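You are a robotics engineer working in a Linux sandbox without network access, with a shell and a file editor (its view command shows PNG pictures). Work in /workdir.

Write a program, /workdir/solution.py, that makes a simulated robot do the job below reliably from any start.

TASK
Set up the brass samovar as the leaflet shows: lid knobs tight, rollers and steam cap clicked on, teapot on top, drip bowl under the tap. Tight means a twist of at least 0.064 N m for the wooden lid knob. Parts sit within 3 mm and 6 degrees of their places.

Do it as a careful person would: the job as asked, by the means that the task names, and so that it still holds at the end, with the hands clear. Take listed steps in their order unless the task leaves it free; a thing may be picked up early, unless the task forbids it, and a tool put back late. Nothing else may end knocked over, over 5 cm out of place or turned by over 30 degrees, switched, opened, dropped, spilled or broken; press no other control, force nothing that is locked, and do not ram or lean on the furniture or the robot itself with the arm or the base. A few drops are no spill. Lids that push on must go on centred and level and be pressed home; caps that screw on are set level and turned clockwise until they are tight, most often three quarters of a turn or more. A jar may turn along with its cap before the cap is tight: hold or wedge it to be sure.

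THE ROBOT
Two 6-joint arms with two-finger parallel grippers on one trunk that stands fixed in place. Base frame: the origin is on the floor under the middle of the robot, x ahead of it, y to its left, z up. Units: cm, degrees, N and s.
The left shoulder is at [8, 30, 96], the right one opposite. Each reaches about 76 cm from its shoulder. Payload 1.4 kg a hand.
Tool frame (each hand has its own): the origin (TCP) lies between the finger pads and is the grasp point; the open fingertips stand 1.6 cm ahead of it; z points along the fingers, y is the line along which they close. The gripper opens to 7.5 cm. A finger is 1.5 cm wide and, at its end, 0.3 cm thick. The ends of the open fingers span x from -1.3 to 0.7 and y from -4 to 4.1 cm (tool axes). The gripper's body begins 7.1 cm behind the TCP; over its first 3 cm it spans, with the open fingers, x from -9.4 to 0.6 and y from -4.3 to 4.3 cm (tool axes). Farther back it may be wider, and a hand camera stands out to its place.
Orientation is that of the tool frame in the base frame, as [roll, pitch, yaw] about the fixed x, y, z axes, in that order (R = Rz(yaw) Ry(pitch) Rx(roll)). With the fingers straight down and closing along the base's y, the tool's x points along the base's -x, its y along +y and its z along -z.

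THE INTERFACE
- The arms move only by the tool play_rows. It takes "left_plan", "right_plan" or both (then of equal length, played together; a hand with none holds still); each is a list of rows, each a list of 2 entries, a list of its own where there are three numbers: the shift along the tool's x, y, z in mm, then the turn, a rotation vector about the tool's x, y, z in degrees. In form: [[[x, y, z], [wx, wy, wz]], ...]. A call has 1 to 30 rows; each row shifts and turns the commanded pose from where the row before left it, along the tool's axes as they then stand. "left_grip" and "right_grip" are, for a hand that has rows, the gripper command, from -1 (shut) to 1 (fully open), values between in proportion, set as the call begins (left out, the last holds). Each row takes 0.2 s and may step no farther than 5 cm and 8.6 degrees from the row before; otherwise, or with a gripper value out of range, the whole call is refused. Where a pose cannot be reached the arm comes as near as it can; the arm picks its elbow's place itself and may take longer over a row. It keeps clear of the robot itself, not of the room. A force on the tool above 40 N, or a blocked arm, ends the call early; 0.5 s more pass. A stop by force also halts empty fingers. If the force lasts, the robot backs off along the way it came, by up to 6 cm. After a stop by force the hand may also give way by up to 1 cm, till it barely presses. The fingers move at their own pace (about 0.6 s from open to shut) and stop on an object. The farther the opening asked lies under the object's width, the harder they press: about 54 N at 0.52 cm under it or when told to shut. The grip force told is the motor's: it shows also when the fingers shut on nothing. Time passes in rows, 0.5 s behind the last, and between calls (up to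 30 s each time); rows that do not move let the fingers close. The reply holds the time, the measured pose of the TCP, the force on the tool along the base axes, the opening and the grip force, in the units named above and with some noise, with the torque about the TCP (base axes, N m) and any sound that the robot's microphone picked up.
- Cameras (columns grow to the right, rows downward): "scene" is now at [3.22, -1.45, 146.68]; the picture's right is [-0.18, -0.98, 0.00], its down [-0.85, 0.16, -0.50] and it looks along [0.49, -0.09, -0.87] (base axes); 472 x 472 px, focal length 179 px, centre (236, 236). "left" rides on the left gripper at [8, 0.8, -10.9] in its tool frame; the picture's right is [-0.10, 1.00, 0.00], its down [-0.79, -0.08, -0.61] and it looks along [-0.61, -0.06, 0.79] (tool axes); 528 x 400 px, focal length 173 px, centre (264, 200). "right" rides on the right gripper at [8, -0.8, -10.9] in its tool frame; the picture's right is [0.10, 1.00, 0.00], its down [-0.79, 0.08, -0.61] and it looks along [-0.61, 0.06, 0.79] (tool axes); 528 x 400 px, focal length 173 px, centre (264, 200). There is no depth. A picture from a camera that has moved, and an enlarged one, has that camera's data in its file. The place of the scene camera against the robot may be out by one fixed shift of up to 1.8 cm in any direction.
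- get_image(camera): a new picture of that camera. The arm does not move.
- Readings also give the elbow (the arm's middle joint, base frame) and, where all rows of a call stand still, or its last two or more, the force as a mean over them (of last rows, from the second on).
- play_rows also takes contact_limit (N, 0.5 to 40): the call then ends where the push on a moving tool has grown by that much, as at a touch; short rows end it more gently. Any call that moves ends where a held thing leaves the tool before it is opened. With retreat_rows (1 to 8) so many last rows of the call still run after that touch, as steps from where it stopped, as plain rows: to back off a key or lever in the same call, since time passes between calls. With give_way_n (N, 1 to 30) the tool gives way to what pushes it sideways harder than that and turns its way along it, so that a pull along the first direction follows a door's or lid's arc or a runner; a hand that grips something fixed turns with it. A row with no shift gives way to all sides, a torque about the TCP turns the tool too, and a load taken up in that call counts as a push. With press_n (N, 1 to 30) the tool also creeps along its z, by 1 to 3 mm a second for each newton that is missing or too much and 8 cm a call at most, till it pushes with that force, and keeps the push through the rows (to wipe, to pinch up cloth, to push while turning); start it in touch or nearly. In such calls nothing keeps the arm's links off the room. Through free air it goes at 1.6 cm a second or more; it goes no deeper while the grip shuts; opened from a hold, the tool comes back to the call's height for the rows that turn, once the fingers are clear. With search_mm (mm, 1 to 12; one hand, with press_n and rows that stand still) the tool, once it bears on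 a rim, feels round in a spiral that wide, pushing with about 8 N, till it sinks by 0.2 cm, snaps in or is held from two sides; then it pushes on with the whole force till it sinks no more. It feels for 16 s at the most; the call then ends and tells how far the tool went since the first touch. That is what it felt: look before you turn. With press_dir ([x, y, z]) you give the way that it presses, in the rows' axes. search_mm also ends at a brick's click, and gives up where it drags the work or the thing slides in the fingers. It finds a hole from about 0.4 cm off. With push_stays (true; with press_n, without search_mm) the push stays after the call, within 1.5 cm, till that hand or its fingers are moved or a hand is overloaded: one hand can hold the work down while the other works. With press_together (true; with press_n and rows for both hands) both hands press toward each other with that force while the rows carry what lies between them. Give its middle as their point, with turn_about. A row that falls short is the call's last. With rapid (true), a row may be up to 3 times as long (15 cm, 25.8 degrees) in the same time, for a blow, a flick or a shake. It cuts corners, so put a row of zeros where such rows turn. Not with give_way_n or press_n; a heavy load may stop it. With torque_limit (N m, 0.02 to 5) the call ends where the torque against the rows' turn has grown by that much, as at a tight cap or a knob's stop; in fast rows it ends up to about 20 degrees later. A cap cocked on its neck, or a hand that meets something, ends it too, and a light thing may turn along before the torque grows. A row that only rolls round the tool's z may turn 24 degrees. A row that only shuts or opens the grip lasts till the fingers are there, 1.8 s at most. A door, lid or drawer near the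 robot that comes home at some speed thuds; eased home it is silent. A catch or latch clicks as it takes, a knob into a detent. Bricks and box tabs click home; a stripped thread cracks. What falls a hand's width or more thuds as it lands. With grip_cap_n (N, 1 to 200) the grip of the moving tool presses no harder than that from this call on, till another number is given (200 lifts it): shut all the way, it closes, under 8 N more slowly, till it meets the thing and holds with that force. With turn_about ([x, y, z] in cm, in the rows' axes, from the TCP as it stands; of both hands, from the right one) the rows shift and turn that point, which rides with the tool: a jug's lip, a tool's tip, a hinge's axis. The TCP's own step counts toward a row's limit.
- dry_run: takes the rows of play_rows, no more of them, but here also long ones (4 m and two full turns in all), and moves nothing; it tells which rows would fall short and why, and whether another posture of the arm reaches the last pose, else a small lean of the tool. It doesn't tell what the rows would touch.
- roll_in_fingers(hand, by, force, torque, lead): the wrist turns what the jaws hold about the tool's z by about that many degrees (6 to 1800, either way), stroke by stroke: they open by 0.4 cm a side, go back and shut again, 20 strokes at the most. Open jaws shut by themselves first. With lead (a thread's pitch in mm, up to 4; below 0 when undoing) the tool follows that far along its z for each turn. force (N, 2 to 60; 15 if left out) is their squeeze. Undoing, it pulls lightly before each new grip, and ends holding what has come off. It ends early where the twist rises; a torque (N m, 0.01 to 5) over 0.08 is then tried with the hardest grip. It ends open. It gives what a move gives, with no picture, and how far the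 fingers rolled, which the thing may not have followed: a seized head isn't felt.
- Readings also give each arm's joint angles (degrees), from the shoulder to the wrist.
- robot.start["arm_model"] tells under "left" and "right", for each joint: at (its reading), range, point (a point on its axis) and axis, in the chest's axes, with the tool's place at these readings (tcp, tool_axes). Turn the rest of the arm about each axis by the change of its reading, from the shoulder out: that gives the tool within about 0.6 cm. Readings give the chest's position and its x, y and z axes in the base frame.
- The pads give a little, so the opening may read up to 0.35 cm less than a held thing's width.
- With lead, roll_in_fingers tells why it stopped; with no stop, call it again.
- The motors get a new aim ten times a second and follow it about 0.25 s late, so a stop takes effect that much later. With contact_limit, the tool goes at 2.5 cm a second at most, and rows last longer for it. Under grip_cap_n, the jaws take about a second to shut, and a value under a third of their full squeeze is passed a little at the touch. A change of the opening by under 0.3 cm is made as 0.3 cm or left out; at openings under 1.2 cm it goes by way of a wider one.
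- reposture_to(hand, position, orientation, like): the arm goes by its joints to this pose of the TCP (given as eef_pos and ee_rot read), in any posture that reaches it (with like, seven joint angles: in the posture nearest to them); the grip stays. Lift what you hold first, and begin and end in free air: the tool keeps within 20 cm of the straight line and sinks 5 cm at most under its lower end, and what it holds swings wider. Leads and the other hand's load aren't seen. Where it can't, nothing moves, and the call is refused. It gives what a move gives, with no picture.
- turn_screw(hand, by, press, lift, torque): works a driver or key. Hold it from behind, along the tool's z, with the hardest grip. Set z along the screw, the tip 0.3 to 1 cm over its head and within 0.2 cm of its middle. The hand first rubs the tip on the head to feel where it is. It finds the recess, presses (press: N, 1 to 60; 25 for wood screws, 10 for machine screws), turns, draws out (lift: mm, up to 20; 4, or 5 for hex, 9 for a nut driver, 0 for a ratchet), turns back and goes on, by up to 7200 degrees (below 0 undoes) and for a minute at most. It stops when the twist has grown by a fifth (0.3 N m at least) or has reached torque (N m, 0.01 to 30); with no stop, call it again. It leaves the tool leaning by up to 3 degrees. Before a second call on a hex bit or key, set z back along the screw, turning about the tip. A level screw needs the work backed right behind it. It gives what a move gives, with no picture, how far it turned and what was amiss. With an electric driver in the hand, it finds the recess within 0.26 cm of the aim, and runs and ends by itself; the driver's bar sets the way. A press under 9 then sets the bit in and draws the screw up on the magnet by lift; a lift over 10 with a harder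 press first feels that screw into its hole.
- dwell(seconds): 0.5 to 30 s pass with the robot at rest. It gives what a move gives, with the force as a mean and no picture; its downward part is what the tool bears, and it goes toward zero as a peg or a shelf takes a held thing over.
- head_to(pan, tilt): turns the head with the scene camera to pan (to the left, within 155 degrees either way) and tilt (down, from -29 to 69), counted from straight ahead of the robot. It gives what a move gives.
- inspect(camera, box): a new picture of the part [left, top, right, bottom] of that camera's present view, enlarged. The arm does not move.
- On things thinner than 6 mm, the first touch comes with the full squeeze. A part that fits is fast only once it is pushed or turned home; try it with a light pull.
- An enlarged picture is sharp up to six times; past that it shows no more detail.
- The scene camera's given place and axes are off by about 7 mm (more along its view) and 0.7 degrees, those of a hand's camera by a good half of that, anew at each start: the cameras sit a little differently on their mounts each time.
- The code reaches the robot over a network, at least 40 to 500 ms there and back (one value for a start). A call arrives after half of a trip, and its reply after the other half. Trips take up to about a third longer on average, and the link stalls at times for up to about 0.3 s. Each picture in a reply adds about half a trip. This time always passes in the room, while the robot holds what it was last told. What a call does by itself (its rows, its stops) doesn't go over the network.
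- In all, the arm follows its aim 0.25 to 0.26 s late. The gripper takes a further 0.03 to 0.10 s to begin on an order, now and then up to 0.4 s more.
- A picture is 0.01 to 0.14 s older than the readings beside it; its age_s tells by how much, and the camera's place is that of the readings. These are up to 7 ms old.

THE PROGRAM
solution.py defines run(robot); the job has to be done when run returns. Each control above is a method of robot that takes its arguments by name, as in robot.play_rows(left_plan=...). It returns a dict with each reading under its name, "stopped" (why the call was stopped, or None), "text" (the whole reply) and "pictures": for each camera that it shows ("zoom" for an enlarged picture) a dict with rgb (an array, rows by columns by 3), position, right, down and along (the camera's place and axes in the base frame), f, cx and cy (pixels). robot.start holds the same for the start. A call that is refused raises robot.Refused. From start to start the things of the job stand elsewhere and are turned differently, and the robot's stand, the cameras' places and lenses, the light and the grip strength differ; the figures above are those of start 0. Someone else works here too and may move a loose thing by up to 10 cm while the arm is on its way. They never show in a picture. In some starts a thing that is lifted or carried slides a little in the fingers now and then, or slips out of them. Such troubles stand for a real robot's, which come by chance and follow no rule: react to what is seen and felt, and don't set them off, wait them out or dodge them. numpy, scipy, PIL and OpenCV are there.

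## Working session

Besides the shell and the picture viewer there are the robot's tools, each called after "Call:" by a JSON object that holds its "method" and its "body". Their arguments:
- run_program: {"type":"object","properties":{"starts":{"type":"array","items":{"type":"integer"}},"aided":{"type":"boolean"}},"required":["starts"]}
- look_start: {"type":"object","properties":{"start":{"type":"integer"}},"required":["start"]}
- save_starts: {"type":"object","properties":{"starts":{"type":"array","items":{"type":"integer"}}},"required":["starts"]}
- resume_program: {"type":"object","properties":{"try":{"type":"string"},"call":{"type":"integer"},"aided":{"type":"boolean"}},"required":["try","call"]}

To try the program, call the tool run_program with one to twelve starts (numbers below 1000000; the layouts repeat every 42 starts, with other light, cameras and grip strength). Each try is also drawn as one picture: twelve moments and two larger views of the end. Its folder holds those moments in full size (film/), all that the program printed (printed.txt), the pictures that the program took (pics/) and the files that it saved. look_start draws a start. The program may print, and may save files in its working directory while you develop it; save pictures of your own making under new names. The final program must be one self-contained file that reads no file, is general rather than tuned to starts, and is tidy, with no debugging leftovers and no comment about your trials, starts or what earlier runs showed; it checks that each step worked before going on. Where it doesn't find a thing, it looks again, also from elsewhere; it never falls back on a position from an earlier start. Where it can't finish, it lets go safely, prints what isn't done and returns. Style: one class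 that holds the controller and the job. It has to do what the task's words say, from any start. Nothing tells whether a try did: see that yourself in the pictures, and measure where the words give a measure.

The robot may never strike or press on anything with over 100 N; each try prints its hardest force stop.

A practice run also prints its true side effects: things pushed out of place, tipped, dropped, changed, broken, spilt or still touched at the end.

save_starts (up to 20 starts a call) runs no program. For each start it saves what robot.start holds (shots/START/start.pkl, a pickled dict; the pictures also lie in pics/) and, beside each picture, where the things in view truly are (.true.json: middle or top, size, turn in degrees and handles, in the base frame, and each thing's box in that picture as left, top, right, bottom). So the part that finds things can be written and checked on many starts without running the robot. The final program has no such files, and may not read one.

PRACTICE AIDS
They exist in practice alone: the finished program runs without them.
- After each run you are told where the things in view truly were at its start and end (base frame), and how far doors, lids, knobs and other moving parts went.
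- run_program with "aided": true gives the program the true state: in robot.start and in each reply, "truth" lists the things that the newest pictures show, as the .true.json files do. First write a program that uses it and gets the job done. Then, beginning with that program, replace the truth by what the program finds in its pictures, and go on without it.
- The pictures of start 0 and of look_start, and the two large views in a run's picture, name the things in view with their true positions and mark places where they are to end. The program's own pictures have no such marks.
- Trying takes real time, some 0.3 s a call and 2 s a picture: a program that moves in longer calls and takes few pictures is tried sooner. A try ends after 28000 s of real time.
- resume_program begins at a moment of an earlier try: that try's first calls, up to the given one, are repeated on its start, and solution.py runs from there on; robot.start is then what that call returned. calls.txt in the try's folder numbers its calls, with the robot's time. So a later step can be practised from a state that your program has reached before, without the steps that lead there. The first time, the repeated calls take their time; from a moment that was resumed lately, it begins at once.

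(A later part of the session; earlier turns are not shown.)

```bash
cd /workdir && cat src/c_parts.py
```

```text
# ---------------------------------------------------------------- the things of the job
# A part's origin is the middle of its foot. The samovar's tap and the lid's vent point along -x.

def samovar_shape():
    shape = Shape(0.3).box((-5.42, 5.42), (-5.42, 5.42), (1.3, 1.9))
    shape.lathe([(4.4, 1.9), (4.4, 2.58), (2.78, 3.24), (2.78, 5.28), (2.95, 5.84), (5.22, 6.66), (6.55, 8.49),
                 (6.76, 12.04), (6.58, 15.35), (6.12, 16.86), (6.53, 17.13), (6.53, 17.23), (5.92, 17.23), (5.92, 9),
                 (2.18, 9), (2.18, 20.5), (1.88, 20.64), (1.81, 20.64), (1.81, 9)])
    for sx, sy in itertools.product((-1, 1), repeat=2):
        xs = (2.61 * sx, 3.05 * sx)
        shape.box(xs, (5.6 * sy, 10.08 * sy), (14.11, 14.67))
        shape.box(xs, (9.73 * sy, 10.08 * sy), (14.67, 15.37)).box(xs, (8.73 * sy, 9.08 * sy), (14.67, 15.37))
    shape.lathe([(0, 6.86), (0.72, 6.86), (1.08, 7.3), (1.08, 9.64), (0.65, 9.64), (0.65, 7.4)], (-9.82, 0, 0))
    shape.tube([(-6, 0, 8.22), (-9.2, 0, 8.22)], 0.62)
    return shape.tube([(-10.8, 0, 8.22), (-12.02, 0, 8.22), (-12.4, 0, 7.57), (-12.87, 0, 6.06)], 0.47)


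def lid_shape():
    shape = Shape(0.25).lathe([(5.4, 0), (5.64, 0), (5.64, 0.5), (6.6, 0.5), (6.6, 0.8), (4.5, 1.1), (2.7, 1.3),
                               (2.7, 2.21), (2.59, 2.44), (2.27, 2.44), (2.27, 0.6), (5.4, 0.6)])
    shape.spacing = 0.13
    for y in (-4.61, 4.61):
        shape.lathe([(0.23, 1.1), (0.23, 1.96), (0.16, 2.06), (0, 2.06)], (0, y, 0))
    return shape.lathe([(0.4, 1.1), (0.4, 1.75), (0.32, 1.87), (0, 1.87)], (-4.63, 0, 0))


def key_shape():
    shape = Shape(0.15).lathe([(0, 0), (0.34, 0), (0.47, 0.27), (0.47, 2.1), (0.84, 2.1), (0.84, 2.29), (0.36, 2.53),
                               (0.25, 3.4), (0, 3.4)])
    a = np.arange(13) * np.pi / 6
    for y, z in ((-0.92, 4.07), (0.92, 4.07), (0, 5.2)):
        shape.tube(np.c_[0 * a, y + 0.7 * np.cos(a), z + 0.7 * np.sin(a)], 0.21)
    return shape


def teapot_shape():
    shape = Shape(0.25).lathe([(0, 0), (2.65, 0), (2.65, 0.62), (3.9, 1.8), (4.33, 2.98), (3.7, 5.07), (2.3, 5.98),
                               (2.52, 6.58), (2.56, 6.8), (2.2, 6.8), (2.1, 6.1), (3.8, 3), (0, 0.5)])
    handle = (3.25, 5.09), (5.3, 5.61), (6.32, 5.48), (7.08, 4.02), (6.26, 3.13), (4.22, 2.16)
    shape.tube([(0, -y, z) for y, z in handle], 0.4)
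    return shape.tube([(0, 3.86, 2.41), (0, 5.43, 3.5), (0, 6.07, 5.32), (0, 7.32, 6.66)], 0.56)


def cutting_board_shape():
    shape = Shape(0.5).box((-9.95, 9.95), (-13.95, 13.95), (0.05, 0.92)).box((-8, -3), (9.85, 12.65), (1, 1.4))
    shape.spacing = 0.25
    return shape.lathe([(1.3, 1.4), (1.3, 2.6), (0.6, 2.6), (0.6, 1.4)], (-5.5, 11.25, 0))


# A finger's cross-sections in the tool frame: z, from x, to x, from y, to y.
FINGER_SECTIONS = np.array([(-5, -7.78, 0.58, 0.29, 2.28), (-3.2, -4.84, 0.56, 0.21, 1.54), (-1.3, -2.91, 0.54, 0, 0.75),
                            (1.15, -1.02, 0.55, 0, 0.28), (1.6, -0.5, 0.47, 0, 0.26)])


def finger_spheres():
    spheres = []
    for z in (1.46, 1.1, 0.6, 0, -0.7, -1.5, -2.5, -3.7, -5.1):
        x0, x1, y0, y1 = (np.interp(z, FINGER_SECTIONS[:, 0], column) for column in FINGER_SECTIONS.T[1:])
        r = (y1 - y0) / 2
        spheres += [(x, y0 + r, z, r) for x in np.linspace(x0 + r, x1 - r, 5)]
    return np.array(spheres)


def finger_shape(side):
    shape = Shape(0.2)
    for pair in zip(FINGER_SECTIONS, FINGER_SECTIONS[1:]):
        shape.block([(x, side * y, s[0]) for s in pair for x in s[1:3] for y in s[3:]])
    c = shape.creases
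    shape.creases = c[((abs(c[:, 5]) > 0.1) | (c[:, 2] > 1.59)) & (c[:, 12] > 0)]
    return shape


SAMOVAR, CUTTING_BOARD = samovar_shape(), cutting_board_shape()
BOARD_HALF = np.array([10, 14])
GREEN_BOARD = Shape(0.5).box((-9.92, 9.92), (-13.92, 13.92), (0.05, 0.92))
TABLE_SIZE, TABLE_HEIGHT = np.array([80.0, 121.6]), 74.0
TABLE = Shape(1.5).box((0, TABLE_SIZE[0]), (-TABLE_SIZE[1] / 2, TABLE_SIZE[1] / 2), (-3, -0.12))
LEAFLET = Shape(1).block([(x, y, z) for x, z in ((0, 0), (15.3, 26.5), (19.3, 0)) for y in (-21, 21)])
FINGERS = finger_shape(-1), finger_shape(1)
PALM = Shape(3).box((-10, 1), (-6.2, 6.2), (-9.3, -5), False).box((-7.4, -1.4), (-3, 3), (-21, -9), False)
FOREARM = Shape(5).block([(x, y, z + k) for x, z in ((-3, 0), (27, 6)) for y in (-4, 4) for k in (-4, 4)], False)
WRIST = Shape(5).box((0, 11), (-3.5, 3.5), (-3.5, 10), False)


class Grip:
    """A way to pinch a part: where, along which line, how wide it is there and how far up the fingers.

    Where there is little to take hold of, the fingertips sink a little further, till they touch.
    """

    def __init__(self, middle, closing, width, depth=1.1, spare=1.5, cost=0.0, sink=0.0):
        self.middle, self.closing, self.width = np.array(middle, float), closing, width
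        self.depth, self.opening, self.cost, self.sink = depth, min(width + spare, 7.5), cost, sink

    def tool(self, pitch, side):
        """The tool's pose in the part's frame, leaning by the pitch from the part's axis."""
        y = side * self.closing
        R = turn(-pitch * y) @ np.c_[np.cross(y, -Z), y, -Z]
        return pose(self.middle, R) @ pose((0.03, 0, -self.depth))


class Kind:
    """A kind of part.

    rests are the tilts at which it is usually found, falls those at which it may lie after a fall, and stops
    those at which it may be let go, the best first. period is the turn about its axis that leaves it the
    same (0: any). A hold is a grip with a pose of the tool; twins are moves that leave the part the same.
    """

    def __init__(self, name, colour, shape, grips, rests=(0,), falls=(), stops=(0,), period=0, reversible=False):
        self.name, self.colour, self.shape, self.period, self.reversible = name, colour, shape, period, reversible
        self.rests, self.falls, self.stops = rests, falls, stops
        self.lead = shape.middle if reversible else np.zeros(3)
        self.twins = spins(np.arange(0, 360, period or 15))
        if reversible:
            self.twins = np.vstack([self.twins, turned(np.eye(4), 180 * X, shape.middle) @ self.twins])
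        pitches = np.arange(-180, 180, 7.5) if len(rests + falls) > 1 else np.arange(-30, 91, 5) + rests[0]
        holds = [(grip, spin @ grip.tool(pitch, side)) for grip in grips for pitch in pitches
                 for spin in spins(np.arange(0, 360, 15) if period == 360 else [0])
                 for side in ((1, -1) if grip.middle[:2].any() else (1,))]
        self.grips, self.tools = [grip for grip, _ in holds], np.array([tool for _, tool in holds])

    def resting(self, tilt, yaw):
        """Its pose at rest, with its middle over the origin."""
        R = turn(Z * yaw) @ turn(Y * tilt)
        return pose((R @ -self.shape.middle) * [1, 1, 0] - Z * (self.shape.cloud @ R[2]).min(), R)

    def nearest(self, T, other):
        """Of the poses that look like T, the one that is turned least from the other."""
        T = min(T @ self.twins, key=lambda twin: norm(rotvec(twin @ inv(other))))
        return T if self.period else pose(T[:3, 3], turn(swing(other[:3, 2], T[:3, 2])) @ other[:3, :3])

    def yaws(self, tilt, step):
        """The turns that make it look different at this tilt."""
        return np.arange(0, (self.period or 1) if tilt % 180 == 0 else 180 if self.reversible else 360, step)


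def lathe(spacing, *profile):
    return Shape(spacing).lathe(profile)


ROLLER = Kind('handle roller', 'wood', lathe(
    0.15, (0, 0), (0.22, 0), (0.22, 0.6), (0.68, 0.6), (0.85, 1.7), (0.85, 4.6), (0.68, 5.7), (0.22, 5.7),
    (0.22, 6.3), (0, 6.3)), [Grip((0, 0, 3.15), Y, 1.7, 1.15)], rests=(90,), stops=(90,), reversible=True)
KEY = Kind('tap key', 'brass', key_shape(), [
    Grip((0, 0, 4.6), X, 0.42, 0.6, 2), Grip((0, 0, 4.07), Y, 3.66, 0.4, cost=0.7),
    Grip((0, 0, 4.07), Y, 3.66, 1.25, cost=2, sink=0.2), Grip((0, 0, 1.1), Y, 1.25, spare=1.2, cost=1)],
    rests=(99, 0), stops=(99,), period=180)
LID = Kind('ring lid', 'brass', lid_shape(), [Grip((0, 0, 2.15), Y, 5.4)], period=360)
KNOB = Kind('lid knob', 'wood', lathe(
    0.1, (0.25, 0), (0.77, 0), (0.77, 0.29), (0.56, 0.5), (0.98, 0.85), (1.1, 1.83), (0.85, 2.27), (0, 2.42)),
    [Grip((0, 0, 1.5), Y, 2.15, spare=1)], rests=(0, 87, 180), stops=(0, 87))
TURNING = Grip((0, 0, 2.0), Y, 2.15, 1.0, 1.0)
STEAM_CAP = Kind('steam cap', 'brass', lathe(0.1, (0.4, 0), (0.75, 0), (0.75, 1), (0.52, 1.39), (0, 1.5)),
                 [Grip((0, 0, 0.9), Y, 1.5)], rests=(0, 90), falls=(180,), stops=(0, 90))
FLUE_CAP = Kind('flue cap', 'brass', lathe(
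    0.13, (0, 0), (1.65, 0), (1.65, 0.6), (2.26, 0.6), (2.26, 0.85), (1.25, 1.15), (0.4, 1.4), (0.4, 1.62), (0.77, 1.65),
    (0.77, 2.22), (0.55, 2.44), (0, 2.5)), [Grip((0, 0, 2.15), Y, 1.55), Grip((0, 0, 0.72), Y, 4.5, 0.8, cost=2)],
    falls=(137,), stops=(0, 60))
CROWN = Kind('crown', 'brass', lathe(
    0.25, (2.75, 0), (2.96, 0), (2.96, 4.46), (3.68, 5.21), (3.68, 6), (3.33, 6), (3.33, 5.34), (2.75, 5.34), (2.75, 0)),
    [Grip((3.5, 0, 6.15), X, 0.37, spare=0.7, sink=0.25), Grip((0, 0, 1.4), Y, 5.92, 0.9, cost=2)],
    falls=(82, 180), stops=(0, 20, 82))
TEAPOT = Kind('teapot', 'china', teapot_shape(), [Grip((0, 0, 6.7), Y, 5.1)], period=360)
TEAPOT_LID = Kind('teapot lid', 'china', lathe(
    0.13, (0, 0), (2, 0), (2, 0.6), (2.62, 0.6), (2.62, 0.78), (1.31, 1.32), (0.41, 1.46), (0.41, 1.85), (0.71, 1.9),
    (0.71, 2.53), (0.5, 2.72), (0, 2.8)), [Grip((0, 0, 2.3), Y, 1.42), Grip((0, 0, 0.69), Y, 5.22, 0.8, cost=2)],
    falls=(137,), stops=(0, 60))
BOWL = Kind('drip bowl', 'brass', lathe(
    0.2, (0, 0), (1.7, 0), (1.7, 0.25), (2.67, 1.45), (2.9, 3), (2.71, 3), (2.47, 1.5), (1.5, 0.35), (0, 0.35)),
    [Grip((0, 0, 2.6), Y, 5.8), Grip((2.78, 0, 2.8), X, 0.2, cost=0.5)], falls=(180,), stops=(0, 60, 100))
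KINDS = (LID, TEAPOT, CROWN, BOWL, TEAPOT_LID, FLUE_CAP, ROLLER, ROLLER, KEY, KNOB, KNOB, STEAM_CAP)
```

```bash
cd /workdir && cat lg.py; w(){ awk -v a=$2 -v b=$3 '{n=($1=="CK"||$1=="Trouble")?$2+0:$1+0} n>=a&&n<=b' runs/041_start$1/log.txt | cut -c1-170; echo; }; w 3 1085 1250; python3 lg.py 041_start3 1155 1162;python3 lg.py 041_start3 1208 1214; w 4 1105 1141; python3 lg.py 041_start4 1110 1116
```

```text
"""lg.py RUN from to : joint log"""
import sys,pickle,numpy as np
np.set_printoptions(precision=2,suppress=True,linewidth=200,floatmode='fixed',sign=' ')
L=pickle.load(open(f'/workdir/runs/{sys.argv[1]}/log.pk','rb'));pc={}
for l in L:
    h=l['h']
    if int(sys.argv[2])<=l['n']<=int(sys.argv[3]): print(l['n'],h[0],'dr',l['r']-l['r0'],'c-r',l['c']-l['r'],'dc',l['c']-pc.get(h,l['c']),'raw-r',l['raw']-l['r'],'p',round(l['push'],1))
    pc[h]=l['c']
Trouble 1094: no clear way for the left arm.
  1108 present teapot lid left tilt 46 in hand [-0.1   0.    0.01]
  1125 bed True [-0.02 -0.01 -0.03] tilt 1.3
  1129 samovar moved [-0.11 -0.02 -0.9 ] err [-1.36  0.26 -0.14]
  1132 sits teapot lid True [0.59, 0.71, 0.52] [ 0.01 -0.03 -0.05] tilt 0.3 turn 0.0 true [ 0.2  -0.07 30.5 ] y-104 t0 err [-0.2  0.   0.1]
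CK 1133 teapot lid t=2377 cpu=258
  1137 sits teapot True [0.53, 0.47, 0.61] [ 0.14 -0.06  0.05] tilt 0.9 turn -0.2 true [ 0.2  -0.07 26.5 ] y-92 t0 err [-0.1  0.1  0.1]
CK 1138 teapot t=2382 cpu=259
  1145 pick drip bowl right tilt 7 grip 0.2 1.1 at [ 36. -25.  77.] t 1
  1154 hold 0.72 w0.35 [-0.22  0.22  0.03] [-5.5  3.7 -3.1]
Trouble 1160: the left arm did not get there.
  1177 watch [0.08, 0.65] [-0.05  4.74  1.61] d 0.06 tilt 1.2 0 err [-0.1 -0.1  0. ]
  1178 present drip bowl right tilt 7 in hand [-0.18  0.18 -0.03]
  1181 watch [0.01, 0.69] [-0.22 -0.28  0.53] d 0.27 tilt 4.6 3 err [-0.1 -0.1  0. ]
  1188 watch [0.01, 0.67] [0.11 0.31 0.43] d 0.07 tilt 0.3 2 err [-0.2 -0.2  0. ]
  1191 watch [0.01, 0.69] [0.15 0.28 0.42] d 0.04 tilt 1.3 2 err [-0.2 -0.1  0. ]
  1196 watch [0.01, 0.68] [-0.    0.04  0.12] d 0.1 tilt 0.1 1 err [-0.2 -0.1  0. ]
  1196 bed True [-0.    0.04  0.12] tilt 0.1
  1203 sits drip bowl True [0.01, 0.68, 0.0] [0.09 0.12 0.01] tilt 0.3 turn 0.0 true [-12.71   0.18   1.5 ] y84 t0 err [-0.1 -0.   0. ]
CK 1204 drip bowl t=2532 cpu=279
  1208 sits tap key True [0.51, 0.43, 0.0] [-0.04 -0.07  0.05] tilt 1.5 turn -3.6 true [-9.7  -0.02 10.6 ] y-93 t0 err [-0.1  0.   0.1]
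Trouble 1213: the left arm did not get there.
  1227 sits tap key True [0.47, 0.0] [-0.11  0.    0.08] tilt 1.2 turn 0.3 true [-9.7  -0.02 10.6 ] y-93 t0 err [-0.2  0.   0.1]
CK 1228 tap key t=2583 cpu=285
  1231 sits teapot True [0.0, 0.7] [ 0.    0.08 -0.  ] tilt 1.1 turn 1.3 true [ 0.2  -0.07 26.5 ] y-92 t0 err [-0.2  0.2  0. ]
CK 1232 teapot t=2587 cpu=286
  1235 sits teapot lid True [0.0, 0.91] [ 0.09 -0.04 -0.07] tilt 1.3 turn 0.0 true [ 0.2  -0.07 30.5 ] y-104 t0 err [-0.1  0.1  0. ]
CK 1236 teapot lid t=2590 cpu=287

1156 r dr [ 67.27  29.56 -44.96  16.57  14.33 -93.12] c-r [-0.19  0.97 -0.27 -0.29 -0.41 -0.43] dc [ 67.09  31.72 -44.76  15.77  13.97 -93.63] raw-r [ 0.01  0.02  0.02  0.01 -0.04  0.01] p 0.0
1160 l dr [157.29 -47.70  45.07   1.78  37.24  54.51] c-r [ 0.41  0.21  0.02  0.22  0.18  0.59] dc [158.05 -46.89  44.68   1.38  37.18  54.70] raw-r [-0.01  0.02  0.03  0.02 -0.03  0.01] p 0.0
1210 r dr [-136.70  -55.16    9.11   34.64   -4.66    8.19] c-r [-0.41 -0.30 -0.15  0.87 -0.61  0.12] dc [-137.33  -56.15    9.51   34.57   -5.86    7.96] raw-r [ 0.01 -0.02 -0.01 -0.02 -0.03  0.01] p 0.0
1213 l dr [-55.18 -23.38   1.87 -11.38 -32.34 -41.60] c-r [-0.08 -0.02  0.08  0.00 -0.09 -0.03] dc [-55.16 -23.53   1.76 -11.03 -32.85 -42.03] raw-r [ 0.00 -0.01 -0.03 -0.01  0.02 -0.02] p 0.0
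  1110 bed True [ 0.    0.08 -0.01] tilt 0.2
Trouble 1114: the right arm did not get there.
  1134 sits drip bowl True [0.78, 0.33] [-0.03  0.17 -0.01] tilt 0.3 turn 0.0 true [-12.92   0.2    1.5 ] y135 t0 err [-0. -0. -0.]
CK 1135 drip bowl t=2203 cpu=262

1111 r dr [-0.09 -0.09  0.00  0.02 -0.00 -0.01] c-r [-0.25 -0.19 -0.22  0.00 -0.14 -0.08] dc [-0.13 -0.88  0.01  0.01 -0.07  0.03] raw-r [-0.00  0.02  0.01  0.00 -0.01 -0.01] p 0.0
1112 r dr [-0.02  0.02 -0.00 -0.01  0.00 -0.01] c-r [-0.32 -0.30 -0.22  0.04 -0.14 -0.08] dc [-0.09 -0.09  0.00  0.02 -0.00 -0.01] raw-r [ 0.02  0.00  0.01  0.01 -0.01 -0.00] p 0.0
1114 r dr [ 4.22 -0.49 -3.79  6.31 -1.12  4.30] c-r [ 0.07  0.08  0.00  0.02 -0.07  0.10] dc [ 4.61 -0.11 -3.58  6.30 -1.04  4.48] raw-r [-0.00 -0.01  0.00 -0.00  0.00 -0.00] p 0.0
```

```bash
cd /workdir && for x in "3 1158" "3 1159" "3 1211" "3 1212" "4 1113" "11 478" "11 479"; do set -- $x; grep -E "^ *$2[ :.]" runs/041_start$1/calls.txt | cut -c1-260; done; head -3 runs/041_start3/calls.txt | cut -c1-300; cat src/e_arm.py
```

```text
1158 2438.0 s inspect
1159 2447.1 s play_rows
1211 2548.6 s reposture_to
1212 2554.0 s play_rows
1113 2149.0 s play_rows
478 911.5 s play_rows
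479 915.2 s play_rows
1 0.9 s reposture_to
2 6.1 s play_rows
3 7.2 s reposture_to


# ---------------------------------------------------------------- an arm

def joint(offset, axis, degrees):
    """Poses at an offset, turned about x, y or z (0, 1, 2) by each of the angles."""
    T = np.tile(pose(offset), np.shape(degrees) + (1, 1))
    i, j = (axis + 1) % 3, (axis + 2) % 3
    T[..., i, i] = T[..., j, j] = np.cos(np.radians(degrees))
    T[..., j, i] = np.sin(np.radians(degrees))
    T[..., i, j] = -T[..., j, i]
    return T


class Arm:
    """One arm's kinematics, and what has been learnt of how its true joints differ from their readings.

    Joint angles are true ones unless they are called readings. The errors are a Kalman filter's state:
    joint offsets, joint flex under load, a twist of the base, and one of the tool that fades with travel.
    """
    LOW, HIGH = np.array([-148, -88, 16, -88, 2, -118]), np.array([173, 118, 175, 88, 178, 118])
    PARKED = np.array([-66, -8, 92, 78, 90, 0.])
    FLANGE = pose((16.63, 0, -4.4), turn(Y * 90))
    WEIGHTS = ((1, (0, 0, 13), 12), (2, (12, 0, 5), 9), (3, (4, 0, 2), 4.5), (4, (3, 0, 0), 4), (5, (8, 0, 0), 6))
    FRICTION = np.array([0.25, 0.17, 0.08, 0.52, 0.44, 0.38])
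    SLIP = np.array([0.16, 0.35, 0.45, 0.35, 0.3, 0.7])
    STIFFNESS = np.radians([80, 80, 80, 10, 10, 10])
    FLEX, FLEX_DOUBT = np.array([0, 0, 0, 0, 0, 0.]), np.array([0.01, 0.3, 0.3, 1, 1, 1])
    LOCAL_DOUBT = np.array([0.1, 0.1, 0.1, 0.2, 0.2, 0.2])

    # Spheres (x, y, z, radius) that cover the links, the gripper's body and a finger.
    LINK_SPHERES = {1: [(0, 0, 13, 6), (0, 0, 20, 6)], 2: [(6.1 * k, 0, 1.5 * k, 5.5) for k in range(5)],
                    3: [(7.4, 0, 6.3, 5.2), (7.4, 0, 0, 4.5)]}
    PALM_SPHERES = np.array([(x, y, -7.6, 2.3) for x in (-8.2, -5.7, -3.2, -0.7) for y in (-3, 0, 3)]
                            + [(-4.4, 0, z, 3.8) for z in (-11, -14, -17, -20)]
                            + [(-8.5, 0, -10, 2.4), (2, 0, -13.5, 1.8), (5.3, 0, -13, 1.8), (8.7, 0, -11.8, 1.9)])
    FINGER_SPHERES = finger_spheres()

    def __init__(self, name):
        self.name, self.side = name, 1 if name == 'left' else -1
        self.shoulder = np.array([6, 30 * self.side, 96])
        self.errors = np.r_[np.zeros(6), self.FLEX, np.zeros(12)]
        self.doubt = np.diag(np.r_[[2.0] * 6, self.FLEX_DOUBT, 1.2, 1.2, 0.4, 0.3, 0.3, 1, self.LOCAL_DOUBT] ** 2)
        self.readings = self.command = self.held = self.grasp = self.twin = None
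        self.push, self.bias, self.chances = np.zeros(3), np.zeros(6), 0
        self.hand = Frame(np.eye(4), PALM)
        self.camera = Frame(np.eye(4), parent=self.hand)
        self.fingers = [Frame(np.eye(4), shape, self.hand) for shape in FINGERS]
        self.limbs = Frame(np.eye(4), FOREARM), Frame(np.eye(4), WRIST)

    def links(self, q):
        """The frames of the six links and of the tool."""
        q, s = np.moveaxis(np.asarray(q, float), -1, 0), self.side
        steps = (joint(self.shoulder, 2, -s * q[0]), joint((2, 0, 0), 1, q[1]), joint((0, 0, 26.4), 1, q[2] - 90),
                 joint((24.5, 0, 6), 1, q[3]), joint((7.4, 0, 0), 2, s * (q[4] - 90)), joint((0, 0, 0), 0, -s * q[5]),
                 self.FLANGE)
        return list(itertools.accumulate(steps, np.matmul))

    def angles(self, T):
        """The joint angles that put the tool at the poses; NaN where none do."""
        wrist = T @ inv(self.FLANGE)
        x, y, z = np.moveaxis(wrist[..., :3, 3] - self.shoulder, -1, 0)
        pan = np.arctan2(y, x)
        R = joint((0, 0, 0), 2, -np.degrees(pan)) @ wrist
        pitch, roll = np.arctan2(-R[..., 2, 0], R[..., 0, 0]), np.arctan2(-R[..., 1, 2], R[..., 1, 1])
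        u, v = np.hypot(x, y) - 2 - 7.4 * np.cos(pitch), z + 7.4 * np.sin(pitch)
        with np.errstate(invalid='ignore'):
            lean = np.pi / 2 - np.arctan2(v, u) - np.arccos((60.71 + u * u + v * v) / (52.8 * np.hypot(u, v)))
        fore = np.arctan2(6, 24.5) - np.arctan2(v - 26.4 * np.cos(lean), u - 26.4 * np.sin(lean))
        yaw = np.arcsin(np.clip(R[..., 1, 0], -1, 1))
        return np.degrees(np.stack([-self.side * pan, lean, fore - lean + np.pi / 2, pitch - fore,
                                    np.pi / 2 + self.side * yaw, -self.side * roll], -1))

    def jacobian(self, q):
        """The tool's shift and turn (base axes) for a degree of each joint."""
        links, s = self.links(q), self.side
        axes = [sign * link[:3, k] for link, k, sign in zip(links, (2, 1, 1, 1, 2, 0), (-s, 1, 1, 1, s, -s))]
        return np.array([np.r_[np.radians(np.cross(a, links[6][:3, 3] - link[:3, 3])), a]
                         for a, link in zip(axes, links)]).T

    def torques(self, q, force):
        """The joint torques, in N m, that go with a force at the tool."""
        return np.degrees(force @ self.jacobian(q)[:3]) / 100

    def weight(self, q):
        """The torques that the arm's own weight puts on the joints."""
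        links, J = self.links(q), self.jacobian(q)
        total = np.zeros(6)
        for k, middle, newtons in self.WEIGHTS:
            rise = np.degrees(J[2]) + np.cross(J[3:].T, apply(links[k], middle) - links[6][:3, 3])[:, 2]
            total[:k + 1] -= newtons * rise[:k + 1] / 100
        return total

    def strength(self, q, way):
        """The hardest push in a direction; any harder, and a joint gives so far that the arm counts as blocked."""
        return 12 / abs(self.torques(q, way) / self.STIFFNESS).max()

    def friction(self, q):
        """The degrees by which each joint trails its command."""
        return self.FRICTION + 0.09 * abs(self.weight(q))

    def true_angles(self, readings, errors=None):
        errors = self.errors if errors is None else errors
        return readings + errors[:6] + errors[6:12] * self.weight(readings)

    def as_readings(self, q):
        guess = 2 * q - self.true_angles(q)
        return guess + q - self.true_angles(guess)

    def _base(self, errors):
        return pose(self.shoulder) @ untwist(errors[12:18]) @ pose(-self.shoulder)

    def place(self, q, errors=None):
        """Where the tool truly is at these joint angles."""
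        errors = self.errors if errors is None else errors
        return self._base(errors) @ self.links(q)[6] @ untwist(errors[18:])

    def reach(self, T):
        """The joint angles that truly put the tool at the poses."""
        return self.angles(inv(self._base(self.errors)) @ T @ inv(untwist(self.errors[18:])))

    def room(self, q):
        """How many degrees the joints have left to their nearest limit."""
        readings = q - self.errors[:6]
        return np.nan_to_num(np.minimum(readings - self.LOW, self.HIGH - readings).min(-1), nan=-99)

    def spheres(self, q, width):
        """Centres and radii of the spheres that cover the arm; the fingers' come first."""
        finger = self.FINGER_SPHERES + np.c_[0, 1, 0, 0] * np.reshape(width, (-1, 1, 1)) / 2
        palm = self.PALM_SPHERES.copy()
        palm[-1, 1] = 0.8 * self.side
        links, base, tool = self.links(q), self._base(self.errors), self.place(q)
        groups = [(tool, finger), (tool, finger * [1, -1, 1, 1]), (tool, palm[None])]
        groups += [(base @ links[k], np.array([spheres])) for k, spheres in self.LINK_SPHERES.items()]
        return (np.hstack([local[..., :3] @ T[:, :3, :3].swapaxes(1, 2) + T[:, None, :3, 3] for T, local in groups]),
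                np.concatenate([local[0, :, 3] for _, local in groups]))

    def opened_to(self, width):
        self.width = width
        for side, finger in zip((-1, 1), self.fingers):
            finger.T = pose(Y * side * width / 2)

    def moved_to(self, readings):
        if self.readings is not None:
            fade = np.r_[np.ones(18), [np.exp(-max(norm(readings - self.readings) - 0.3, 0) / 40)] * 6]
            self.errors *= fade
            self.doubt = self.doubt * np.outer(fade, fade) + np.diag((1 - fade ** 2) * np.r_[[0] * 18, self.LOCAL_DOUBT] ** 2)
        self.readings, self.q = readings, self.true_angles(readings)
        self.hand.T = self.expected = self.place(self.q)
        for limb, link in zip(self.limbs, self.links(self.q)[2:]):
            limb.T = self._base(self.errors) @ link

    def _sensitivity(self):
        nudged = self.errors + 1e-3 * np.eye(24)
        return np.array([twist(inv(self.expected) @ self.place(self.true_angles(self.readings, e), e))
                         for e in nudged]).T / 1e-3

    def hand_doubt(self):
        H = self._sensitivity()
        return H @ self.doubt @ H.T

    def learn(self, covariance):
        """Takes in a fit that has moved the hand's frame and left it with this covariance."""
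        H, seen = self._sensitivity(), self.hand.T
        before = H @ self.doubt @ H.T
        gain = self.doubt @ H.T @ inv(before)
        for _ in range(2):
            self.errors = self.errors + gain @ twist(inv(self.expected) @ seen)
            self.moved_to(self.readings)
        self.doubt = self.doubt - gain @ (before - covariance) @ gain.T
```

```bash
cd /workdir && w(){ awk -v a=$2 -v b=$3 '{n=($1=="CK"||$1=="Trouble")?$2+0:$1+0} n>=a&&n<=b' runs/041_start$1/log.txt | cut -c1-170; echo; }; w 18 195 235; w 18 470 915; grep -E "^5(1[0-9]|2[0-9]|30) " runs/041_start18/screw.txt | cut -c1-150
```

```text
  197 pick tap key left tilt 39 grip 3.66 1.25 at [31. 39. 75.] t 99
Trouble 212: the fingers missed the tap key.
  226 examine failed at [29.3 39.1 74.8]
Trouble 226: the tap key is not where it seemed.

  491 lid turn 6.9 true [ 0.1   0.04 17.8 ] y-82 t0 err [-0.  0.  0.]
  502 lid turn 5.8 true [-0.   -0.06 17.8 ] y-83 t0 err [-0. -0.  0.]
  511 samovar moved [-0.09  0.03 -0.91] err [ 0.62  0.51 -0.06]
  513 lid turn 6.9 true [-0.1  0.  17.8] y-83 t0 err [0. 0. 0.]
  524 lid turn 6.8 true [ 0.  -0.1 17.8] y-83 t0 err [-0.1  0.   0.1]
  529 tighten turned 1050 fast False
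Trouble 529: stopped in row 5 (left hand): the force on the tool passed its limit at 40 N (the readings are from after the stop); the commanded pose is now the measured o
  539 samovar moved [ 0.36  0.12 -1.8 ] err [ 0.59  0.53 -0.08]
  545 lid turn 21.0 true [ 0.    0.02 17.8 ] y-71 t0 err [0. 0. 0.]
  547 sits ring lid True [0.63, 0.67] [ 0.03  0.05 -0.03] tilt 0.2 turn 21.1 true [ 0.    0.02 17.8 ] y-71 t0 err [ 0.  0. -0.]
  557 turned home ring lid from 21.1
  562 sits ring lid True [0.55, 0.66] [-0.06  0.05 -0.05] tilt 0.1 turn 1.1 true [-0.1   0.02 17.8 ] y-91 t0 err [ 0.  0. -0.]
CK 563 ring lid t=1068 cpu=146
  584 stroke 75 turned 1125 drag 0.47
  587 lid turn -12.4 true [-0.1   0.02 17.8 ] y-104 t0 err [ 0. -0.  0.]
  596 stroke 30 turned 1155 drag 1.13
  599 lid turn -27.9 true [-0.1   0.02 17.8 ] y-120 t0 err [ 0. -0.  0.]
  603 lid turn -27.6 true [-0.1   0.02 17.8 ] y-120 t0 err [-0.  -0.   0.1]
  605 sits lid knob True [0.65, 0.63] [ 0.03 -0.01 -0.02] tilt 1.9 turn 0.0 true [ 2.06  4.09 18.9 ] y21 t0 err [-0.1 -0.   0. ]
  605 tighten turned 1155 fast True
CK 606 left knob t=1138 cpu=151
  609 lid turn -27.9 true [-0.1   0.02 17.8 ] y-120 t0 err [-0.   0.   0.1]
  611 sits ring lid True [0.51, 0.66] [-0.11  0.03  0.04] tilt 0.5 turn -27.9 true [-0.1   0.02 17.8 ] y-120 t0 err [-0.   0.   0.1]
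  624 turned home ring lid from -27.9
  629 sits ring lid True [0.67, 0.67] [ 0.    0.12 -0.04] tilt 0.0 turn -0.8 true [-0.    0.12 17.8 ] y-93 t0 err [-0.  0. -0.]
CK 630 ring lid t=1178 cpu=155
  637 pick lid knob left tilt 15 grip 2.15 1.1 at [56. 35. 75.] t 90
  658 put down planned [33.8  8.9 75.2] t 87
  662 pick lid knob left tilt 30 grip 2.15 1.1 at [34.  9. 75.] t 90
  680 present right knob left tilt 58 in hand [-0.11  0.    0.08]
  697 bed True [ 0.02 -0.07  0.17] tilt 2.1
  707 sits lid knob True [0.64, 0.58, 0.0] [-0.01 -0.01  0.17] tilt 0.6 turn 0.0 true [ 0.06 -4.58 19.1 ] y17 t0 err [-0.1  0.   0. ]
  750 samovar moved [ 0.38 -0.18 -3.52] err [0.56 0.6  0.35]
  752 lid turn -9.0 true [ 0.02 -0.04 17.8 ] y-104 t0 err [-0.  -0.1  0. ]
  765 lid turn -12.3 true [-0.09  0.05 17.8 ] y-108 t0 err [ 0.1 -0.   0. ]
  777 lid turn -14.9 true [-0.08 -0.05 17.8 ] y-110 t0 err [ 0.1 -0.   0. ]
  788 lid turn -16.0 true [-0.08 -0.05 17.8 ] y-112 t0 err [ 0. -0.  0.]
  801 lid turn -19.0 true [-0.08 -0.05 17.8 ] y-115 t0 err [ 0. -0.  0.]
  805 lid turn -19.1 true [-0.08 -0.05 17.8 ] y-115 t0 err [ 0. -0.  0.]
  807 sits lid knob True [0.59, 0.53] [-0.07  0.    0.06] tilt 0.7 turn 0.0 true [-1.53 -4.43 18.9 ] y67 t0 err [-0.1 -0.   0. ]
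  807 tighten turned 1050 fast False
CK 808 right knob t=1551 cpu=192
  811 lid turn -18.9 true [-0.08 -0.05 17.8 ] y-115 t0 err [ 0. -0. -0.]
  813 sits ring lid True [0.65, 0.62] [-0.02 -0.09 -0.05] tilt 0.1 turn -18.9 true [-0.08 -0.05 17.8 ] y-115 t0 err [ 0.1 -0.  -0. ]
  823 turned home ring lid from -18.9
  824 samovar moved [ 0.15 -0.02 -0.83] err [0.63 0.56 0.16]
  828 sits ring lid True [0.59, 0.65] [ 0.02 -0.   -0.04] tilt 0.2 turn -0.8 true [ 0.04 -0.08 17.8 ] y-98 t0 err [-0.   0.1 -0. ]
CK 829 ring lid t=1579 cpu=195
  843 stroke 75 turned 1125 drag 0.16
  846 lid turn -6.0 true [ 0.12  0.03 17.8 ] y-103 t0 err [-0.  0.  0.]
  860 stroke 75 turned 1200 drag 0.56
  863 lid turn -27.6 true [ 0.12  0.03 17.8 ] y-124 t0 err [-0.   0.   0.1]
  867 lid turn -27.6 true [ 0.12  0.03 17.8 ] y-124 t0 err [-0.  0.  0.]
  869 sits lid knob True [0.62, 0.44] [-0.08  0.01  0.04] tilt 0.3 turn 0.0 true [-1.9  -4.05 18.9 ] y-13 t0 err [-0.2  0.   0. ]
  869 tighten turned 1200 fast False
CK 870 right knob t=1640 cpu=200
  873 lid turn -27.5 true [ 0.12  0.03 17.8 ] y-124 t0 err [-0.  0.  0.]
  875 sits ring lid True [0.67, 0.6] [ 0.1   0.04 -0.01] tilt 0.1 turn -27.5 true [ 0.12  0.03 17.8 ] y-124 t0 err [-0.  0.  0.]
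  885 turned home ring lid from -27.5
  890 sits ring lid True [0.63, 0.69] [ 0.09 -0.03 -0.04] tilt 0.3 turn -2.3 true [ 0.13 -0.07 17.8 ] y-99 t0 err [-0.   0.1 -0. ]
CK 891 ring lid t=1667 cpu=204
  910 stroke 75 turned 1275 drag 0.75
  911 samovar moved [-0.13  0.07 -0.25] err [ 0.6   0.55 -0.04]
  913 lid turn -15.3 true [ 0.13 -0.07 17.8 ] y-112 t0 err [-0.   0.1  0. ]

510 w3.19 [ 0.02 -0.14  1.42] az -70 Mz 0.04 T900 true [-0.6  4.6 18.9] y-116 t0 e[53.2 -2.8]
514 w3.19 [ 0.02 -0.3   2.09] az   4 Mz -0.05 T900 true [-0.6  4.6 18.9] y-116 t0 e[53.2 -2.8]
515 w2.13 [ 0.18 -0.04  2.08] az   5 Mz -0.02 T900 true [-0.5  4.5 18.9] y-118 t0 e[53.2 -2.8]
516 w2.09 [ 0.05 -0.03  1.96] az -70 Mz 0.02 T900 true [-0.6  4.5 18.9] y169 t0 er[53.2 -2.8]
517 w3.12 [-0.03 -0.11  1.77] az -70 Mz -0.01 T975 true [-0.6  4.5 18.9] y169 t0 er[53.2 -2.8]
518 w3.12 [-0.1  -0.14  1.66] az   5 Mz -0.05 T975 true [-0.6  4.4 18.9] y169 t0 er[53.2 -2.8]
519 w2.13 [-0.08 -0.09  1.37] az   4 Mz 0.0 T975 true [-0.5  4.4 18.9] y169 t0 er[53.2 -2.8]
520 w2.13 [0.07 0.06 1.2 ] az -70 Mz 0.02 T975 true [-0.5  4.4 18.9] y96 t0 err[53.2 -2.8]
521 w3.12 [ 0.14 -0.13  0.94] az -70 Mz 0.04 T1050 true [-0.5  4.4 18.9] y96 t0 err[53.2 -2.8]
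525 w3.12 [ 0.06 -0.28  2.07] az   4 Mz -0.05 T1050 true [-0.5  4.4 18.9] y96 t0 err[53.2 -2.8]
526 w2.09 [ 0.08 -0.01  1.8 ] az   5 Mz 0.02 T1050 true [-0.5  4.4 18.9] y95 t0 err[53.2 -2.8]
527 w2.09 [0.13 0.12 1.82] az  -9 Mz 0.08 T1050 true [-0.5  4.4 18.9] y81 t0 err[53.2 -2.8]
```

```bash
cd /workdir && cp -r src tmp/src_ctx10 && ls runs/041_start0/pics | tail -8; cat runs/041_start0/pics/$(ls runs/041_start0/pics | grep json | tail -1); echo; ls runs/041_start0/ck* | tr '\n' ' '; grep CK runs/041_start0/log.txt | tail -9; tail -12 runs/041_start0/calls.txt; cat dv.py | head -80; sed -n 1,133p src/b_shape.py
```

```text
995_zoom.json
995_zoom.png
996_zoom.json
996_zoom.png
998_zoom.json
998_zoom.png
999_zoom.json
999_zoom.png
{"position": [44.2, -13.24, 101.12], "right": [-0.3717, 0.9281, -0.0195], "down": [0.29, 0.1361, 0.9473], "along": [0.8819, 0.3464, -0.3198], "f": 575.8, "cx": 269.0, "cy": 266.4, "age_s": 0.038}
runs/041_start0/ck_0072.pk runs/041_start0/ck_0167.pk runs/041_start0/ck_0242.pk runs/041_start0/ck_0307.pk runs/041_start0/ck_0465.pk runs/041_start0/ck_0491.pk runs/041_start0/ck_0693.pk runs/041_start0/ck_0731.pk runs/041_start0/ck_0774.pk runs/041_start0/ck_0795.pk runs/041_start0/ck_0866.pk runs/041_start0/ck_0894.pk runs/041_start0/ck_0905.pk runs/041_start0/ck_0946.pk runs/041_start0/ck_1001.pk runs/041_start0/ck_1009.pk runs/041_start0/ck_1065.pk runs/041_start0/ck_1118.pk runs/041_start0/ck_1123.pk runs/041_start0/ck_1182.pk runs/041_start0/ck_1187.pk runs/041_start0/ck_1196.pk runs/041_start0/ck_1200.pk CK 1001 crown t=1872 cpu=208
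CK 1009 ring lid t=1878 cpu=210
CK 1065 teapot t=1982 cpu=223
CK 1118 teapot lid t=2081 cpu=234
CK 1123 teapot t=2084 cpu=235
CK 1182 drip bowl t=2201 cpu=252
CK 1187 tap key t=2205 cpu=253
CK 1196 teapot t=2224 cpu=254
CK 1200 teapot lid t=2227 cpu=255
1194 2222.0 s inspect
1195 2222.4 s inspect
1196 2224.4 s dwell
1197 2224.6 s inspect
1198 2225.2 s inspect
1199 2225.5 s inspect
1200 2227.4 s dwell
1201 2228.3 s reposture_to
1202 2229.9 s play_rows
1203 2230.8 s reposture_to
1204 2236.5 s play_rows
1205 2237.4 s reposture_to
"""dev helpers on top of src/*"""
import glob,pickle,os,sys,time
def _load(files):
    for f in files: exec(compile(open(f).read(),f,'exec'),globals())
open('/workdir/tmp/full.py','w').write(''.join(open(f).read() for f in sorted(glob.glob('/workdir/src/*.py')))) if os.getcwd()=='/workdir' else 0
_load(['/workdir/tmp/full.py'])
np.set_printoptions(precision=2,suppress=True,linewidth=170)
from PIL import Image,ImageDraw
def campose(p):
    U,_,Vt=np.linalg.svd(np.c_[p['right'],p['down'],p['along']]);return pose(p['position'],U@Vt)
def overlay(pic,scale=1.5,label='',flip=False,things=None):
    im=cv2.resize(pic.rgb,None,fx=scale,fy=scale,interpolation=cv2.INTER_CUBIC)
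    for t in (things or pic.things):
        _,px,n,_,o=pic.edges(t)
        for p,k in zip(px,o):
            cv2.circle(im,tuple(np.round(((p+.5)*scale-.5)*16).astype(int)),14,(0,255,0) if k else (255,0,255),-1,cv2.LINE_AA,4)
    if flip: im=np.ascontiguousarray(im[::-1,::-1])
    cv2.putText(im,label,(3,14),0,.45,(255,255,0),1,cv2.LINE_AA)
    return im
def sheet(ims,cols,out='/workdir/tmp/a.png'):
    w=max(i.shape[1] for i in ims);h=max(i.shape[0] for i in ims);cols=min(cols,len(ims))
    M=np.zeros((h*((len(ims)+cols-1)//cols),w*cols,3),np.uint8)
    for k,i in enumerate(ims): M[(k//cols)*h:(k//cols)*h+i.shape[0],(k%cols)*w:(k%cols)*w+i.shape[1]]=i
    Image.fromarray(M).save(out)
def ortho(pic,origin,eu,ev,ur,vr,px=700,step=1.0,label=''):
    """picture resampled on the plane origin+u*eu+v*ev with a grid"""
    s=px/max(ur[1]-ur[0],vr[1]-vr[0]);u=np.arange(ur[0],ur[1],1/s);v=np.arange(vr[1],vr[0],-1/s)
    P=np.asarray(origin)+u[None,:,None]*np.asarray(eu)+v[:,None,None]*np.asarray(ev)
    im=cv2.remap(pic.rgb,pic.project(P)[0].astype(np.float32),None,cv2.INTER_CUBIC);g=im.copy()
    for a in np.arange(np.ceil(ur[0]/step),ur[1]/step)*step:
        x=int(round((a-ur[0])*s));cv2.line(g,(x,0),(x,im.shape[0]),(0,255,255));cv2.putText(im,f'{a:g}',(x+1,im.shape[0]-3),0,.35,(0,255,0));cv2.putText(g,f'{a:g}',(x+1,im.shape[0]-3),0,.35,(0,255,0))
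    for a in np.arange(np.ceil(vr[0]/step),vr[1]/step)*step:
        y=int(round((vr[1]-a)*s));cv2.line(g,(0,y),(im.shape[1],y),(0,255,255));cv2.putText(im,f'{a:g}',(1,y-1),0,.35,(0,255,0));cv2.putText(g,f'{a:g}',(1,y-1),0,.35,(0,255,0))
    im=cv2.addWeighted(im,.7,g,.3,0);cv2.putText(im,label,(30,14),0,.45,(255,255,0),1,cv2.LINE_AA)
    return im
def plot(series,w=300,h=260,label=''):
    im=np.full((h,w,3),255,np.uint8);A=np.vstack([np.c_[x,y] for x,y in series]);lo,hi=A.min(0),A.max(0);sp=np.maximum(hi-lo,1e-6)
    for (x,y),c in zip(series,[(200,0,0),(0,0,200),(0,150,0),(0,0,0),(200,0,200),(0,160,160)]*3):
        P=((np.c_[x,y]-lo)/sp*[w-20,-(h-40)]+[10,h-10]).astype(np.int32);cv2.polylines(im,[P],False,c,1,cv2.LINE_AA)
        for p in P: cv2.circle(im,tuple(int(v) for v in p),2,c,-1)
    cv2.putText(im,f'{label} x{lo[0]:.2f}..{hi[0]:.2f}',(3,11),0,.38,(0,0,0));cv2.putText(im,f'y{lo[1]:.2f}..{hi[1]:.2f}',(3,24),0,.38,(0,0,0));return im
def loadrun(d):
    G={}
    for f in sorted(glob.glob(d+'/0*.pkl')):
        p=pickle.load(open(f,'rb'));G.setdefault(p['tag'],[]).append(p)
    return G
def mosaic(tiles):
    cx,cy=max(t['cx'] for t in tiles),max(t['cy'] for t in tiles)
    o=[(int(round(cx-t['cx'])),int(round(cy-t['cy']))) for t in tiles];h,w=tiles[0]['rgb'].shape[:2]
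    im=np.zeros((max(b for a,b in o)+h,max(a for a,b in o)+w,3),np.uint8)
    for (a,b),t in zip(o,tiles): im[b:b+h,a:a+w]=t['rgb']
    return dict(tiles[0],rgb=im,cx=cx,cy=cy)
def rd(p,h):
    r=p['read'] if 'read' in p else p
    return pose(r[h+'_eef_pos'],Rotation.from_euler('xyz',r[h+'_ee_rot'],degrees=True).as_matrix())
def learn_pose(arm,T,sig):
    P=arm.hand_doubt();I=information(sig);C=inv(inv(P)+I);arm.hand.T=arm.hand.T@untwist(C@I@twist(inv(arm.hand.T)@T));arm.learn(C)
import json
NAMES={'brass ring lid':LID,'brass tap key':KEY,'flue cap':FLUE_CAP,'brass crown':CROWN,'little blue teapot':TEAPOT,'little teapot lid':TEAPOT_LID,'brass drip bowl':BOWL,'wooden lid knob':KNOB,'wooden handle roller':ROLLER,'small steam cap':STEAM_CAP}
def truth(s):
    d={}
    for c in ('scene','left','right'):
        for t in json.load(open(f'/workdir/shots/{s}/pics/000_{c}.true.json'))['things']: d[(t['name'],tuple(t['centre']))]=t
    return list(d.values())
def blank():
    return SamovarJob(type('R',(),dict(start=pickle.load(open('/workdir/shots/0/start.pkl','rb'))))())

# ---------------------------------------------------------------- shapes

class Shape:
    """A solid made of turned pieces and convex blocks; it tells where its edges show."""

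    def __init__(self, spacing):
        self.spacing = spacing
        self.cones, self.blocks = np.zeros((0, 9)), []
        self.creases, self.sides = np.zeros((0, 14)), np.zeros((0, 16))
        self.cloud = np.zeros((0, 3))

    def _count(self, length):
        return int(np.ceil(length / self.spacing))

    def lathe(self, profile, at=(0, 0, 0), axis=Z, rims=True):
        """A turned piece. The profile of (radius, height) runs up the outside, then inward."""
        profile, at, axis = np.array(profile, float), np.array(at, float), unit(axis)
        steps = np.diff(profile, axis=0)
        normals = unit(steps[:, ::-1] * [1, -1])
        e1, e2 = across(axis)
        for (r, h), step, n in zip(profile, steps, normals):
            rise = step[1] if abs(step[1]) > 1e-3 else 1e-3
            self.cones = np.vstack([self.cones, np.r_[at + h * axis, axis, rise, r, step[0] / rise]])
            if n[0] > 0.05:
                count = self._count(norm(step))
                rows = [np.r_[at + (h + k * step[1]) * axis, axis, r + k * step[0], n, step, side, 0, 0, 0, 0]
                        for k in (np.arange(count) + 0.5) / count for side in (-1, 1)]
                self.sides = np.vstack([self.sides, rows])
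        for (r, h), n1, n2 in zip(profile[1:], normals, normals[1:]):
            if not rims or n1[0] * n2[1] - n1[1] * n2[0] <= 0:
                continue
            angles = np.linspace(0, 2 * np.pi, max(12, self._count(2 * np.pi * r)), endpoint=False)
            out = np.outer(np.cos(angles), e1) + np.outer(np.sin(angles), e2)
            rows = np.c_[at + h * axis + r * out, np.cross(axis, out), n1[0] * out + n1[1] * axis,
                         n2[0] * out + n2[1] * axis, np.full(len(out), n1 @ n2 < 0.72), np.zeros(len(out))]
            self.creases = np.vstack([self.creases, rows])
        for a, b in zip(profile, profile[1:]):
            for r, h in np.linspace(a, b, self._count(norm(b - a)) + 1):
                angles = np.linspace(0, 2 * np.pi, 1 + self._count(2 * np.pi * r), endpoint=False)[:, None]
                self.cloud = np.vstack([self.cloud, at + h * axis + r * (np.cos(angles) * e1 + np.sin(angles) * e2)])
        return self

    def tube(self, points, radii):
        points = np.array(points, float)
        radii = np.broadcast_to(radii, len(points))
        for a, b, ra, rb in zip(points, points[1:], radii, radii[1:]):
            self.lathe([(ra, 0), (rb, norm(b - a))], a, b - a, rims=False)
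        return self

    def block(self, points, edges=True):
        """The convex hull of the points."""
        points = np.array(points, float)
        hull = ConvexHull(points)
        self.blocks.append(np.unique(hull.equations.round(5), axis=0))
        for a, b, c in points[hull.simplices]:
            n = self._count(min(max(norm(b - a), norm(c - a)), 40 * self.spacing))
            u, v = np.triu_indices(n + 1)
            self.cloud = np.vstack([self.cloud, a + np.outer(u, b - a) / n + np.outer(n - v, c - a) / n])
        pairs = [(i, j) for i, near in enumerate(hull.neighbors) for j in near if j > i]
        for i, j in pairs if edges else []:
            n1, n2 = hull.equations[[i, j], :3]
            a, b = points[np.intersect1d(hull.simplices[i], hull.simplices[j])]
            count = self._count(norm(b - a))
            if n1 @ n2 < 0.999:
                rows = [np.r_[a + k * (b - a), unit(b - a), n1, n2, n1 @ n2 < 0.72, 0]
                        for k in (np.arange(count) + 0.5) / count]
                self.creases = np.vstack([self.creases, rows])
        return self

    def box(self, xs, ys, zs, edges=True):
        return self.block(list(itertools.product(xs, ys, zs)), edges)

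    @cached_property
    def middle(self):
        return (self.cloud.min(0) + self.cloud.max(0)) / 2

    @cached_property
    def reach(self):
        return norm(self.cloud - self.middle, axis=1).max() + 0.05

    @cached_property
    def surface(self):
        """Points spread evenly over the solid."""
        return self.cloud[np.unique(np.floor(self.cloud / (0.7 * self.spacing)), axis=0, return_index=True)[1]]

    def edges(self, eye):
        """Points, tangents and outward normals of the edges that face the eye, and which are outlines."""
        c, s = self.creases, self.sides
        facing = [((eye - c[:, :3]) * c[:, k:k + 3]).sum(1) > 0 for k in (6, 9)]
        outline = facing[0] != facing[1]
        shown = outline | (facing[0] & (c[:, 12] > 0))
        axis, to_eye = s[:, 3:6], eye - s[:, :3]
        height = (to_eye * axis).sum(1)
        level = to_eye - height[:, None] * axis
        cos = (s[:, 7] * s[:, 6] - s[:, 8] * height) / (s[:, 7] * norm(level, axis=1) + 1e-9)
        sin = np.sqrt(np.clip(1 - cos ** 2, 0, 1)) * s[:, 11]
        out = cos[:, None] * unit(level) + sin[:, None] * np.cross(axis, unit(level))
        keep = np.r_[shown, np.abs(cos) < 0.98]
        return (np.vstack([c[:, :3], s[:, :3] + s[:, 6:7] * out])[keep],
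                np.vstack([c[:, 3:6], unit(s[:, 9:10] * out + s[:, 10:11] * axis)])[keep],
                np.vstack([unit(c[:, 6:9] + c[:, 9:12]), s[:, 7:8] * out + s[:, 8:9] * axis])[keep],
                np.r_[outline, np.ones(len(s), bool)][keep])

    def hides(self, eye, points):
        """Which of the points the solid hides from the eye."""
        hidden = np.zeros(len(points), bool)
        middle, reach = self.middle, self.reach
        rays = points - eye
        along = np.clip(rays @ (middle - eye) / (rays ** 2).sum(1), 0, 1)
        near = norm(eye + along[:, None] * rays - middle, axis=1) < reach
        rays, hit = rays[near], np.zeros(near.sum(), bool)
        if not len(rays):
            return hidden
        with np.errstate(divide='ignore', invalid='ignore'):
            if len(self.cones):
                offset, axis = eye - self.cones[:, :3], self.cones[:, 3:6]
                rise, radius, slope = self.cones[:, 6:].T
                h0, dh = (offset * axis).sum(1), rays @ axis.T
                r0, dr = radius + slope * h0, slope * dh
                a = (rays ** 2).sum(1)[:, None] - dh ** 2 - dr ** 2
                b = rays @ offset.T - h0 * dh - r0 * dr
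                root = np.sqrt(b * b - a * ((offset ** 2).sum(1) - h0 ** 2 - r0 ** 2))
                for t in ((-b - root) / a, (-b + root) / a):
                    k = (h0 + t * dh) / rise
                    hit |= ((t > 0) & (t < 1) & (k >= 0) & (k <= 1)).any(1)
            for planes in self.blocks:
                rate = rays @ planes[:, :3].T + 1e-12
                t = -(planes[:, :3] @ eye + planes[:, 3]) / rate
                hit |= np.where(rate < 0, t, 0).max(1).clip(0) < np.where(rate > 0, t, 1).min(1).clip(None, 1)
        hidden[near] = hit
        return hidden
```

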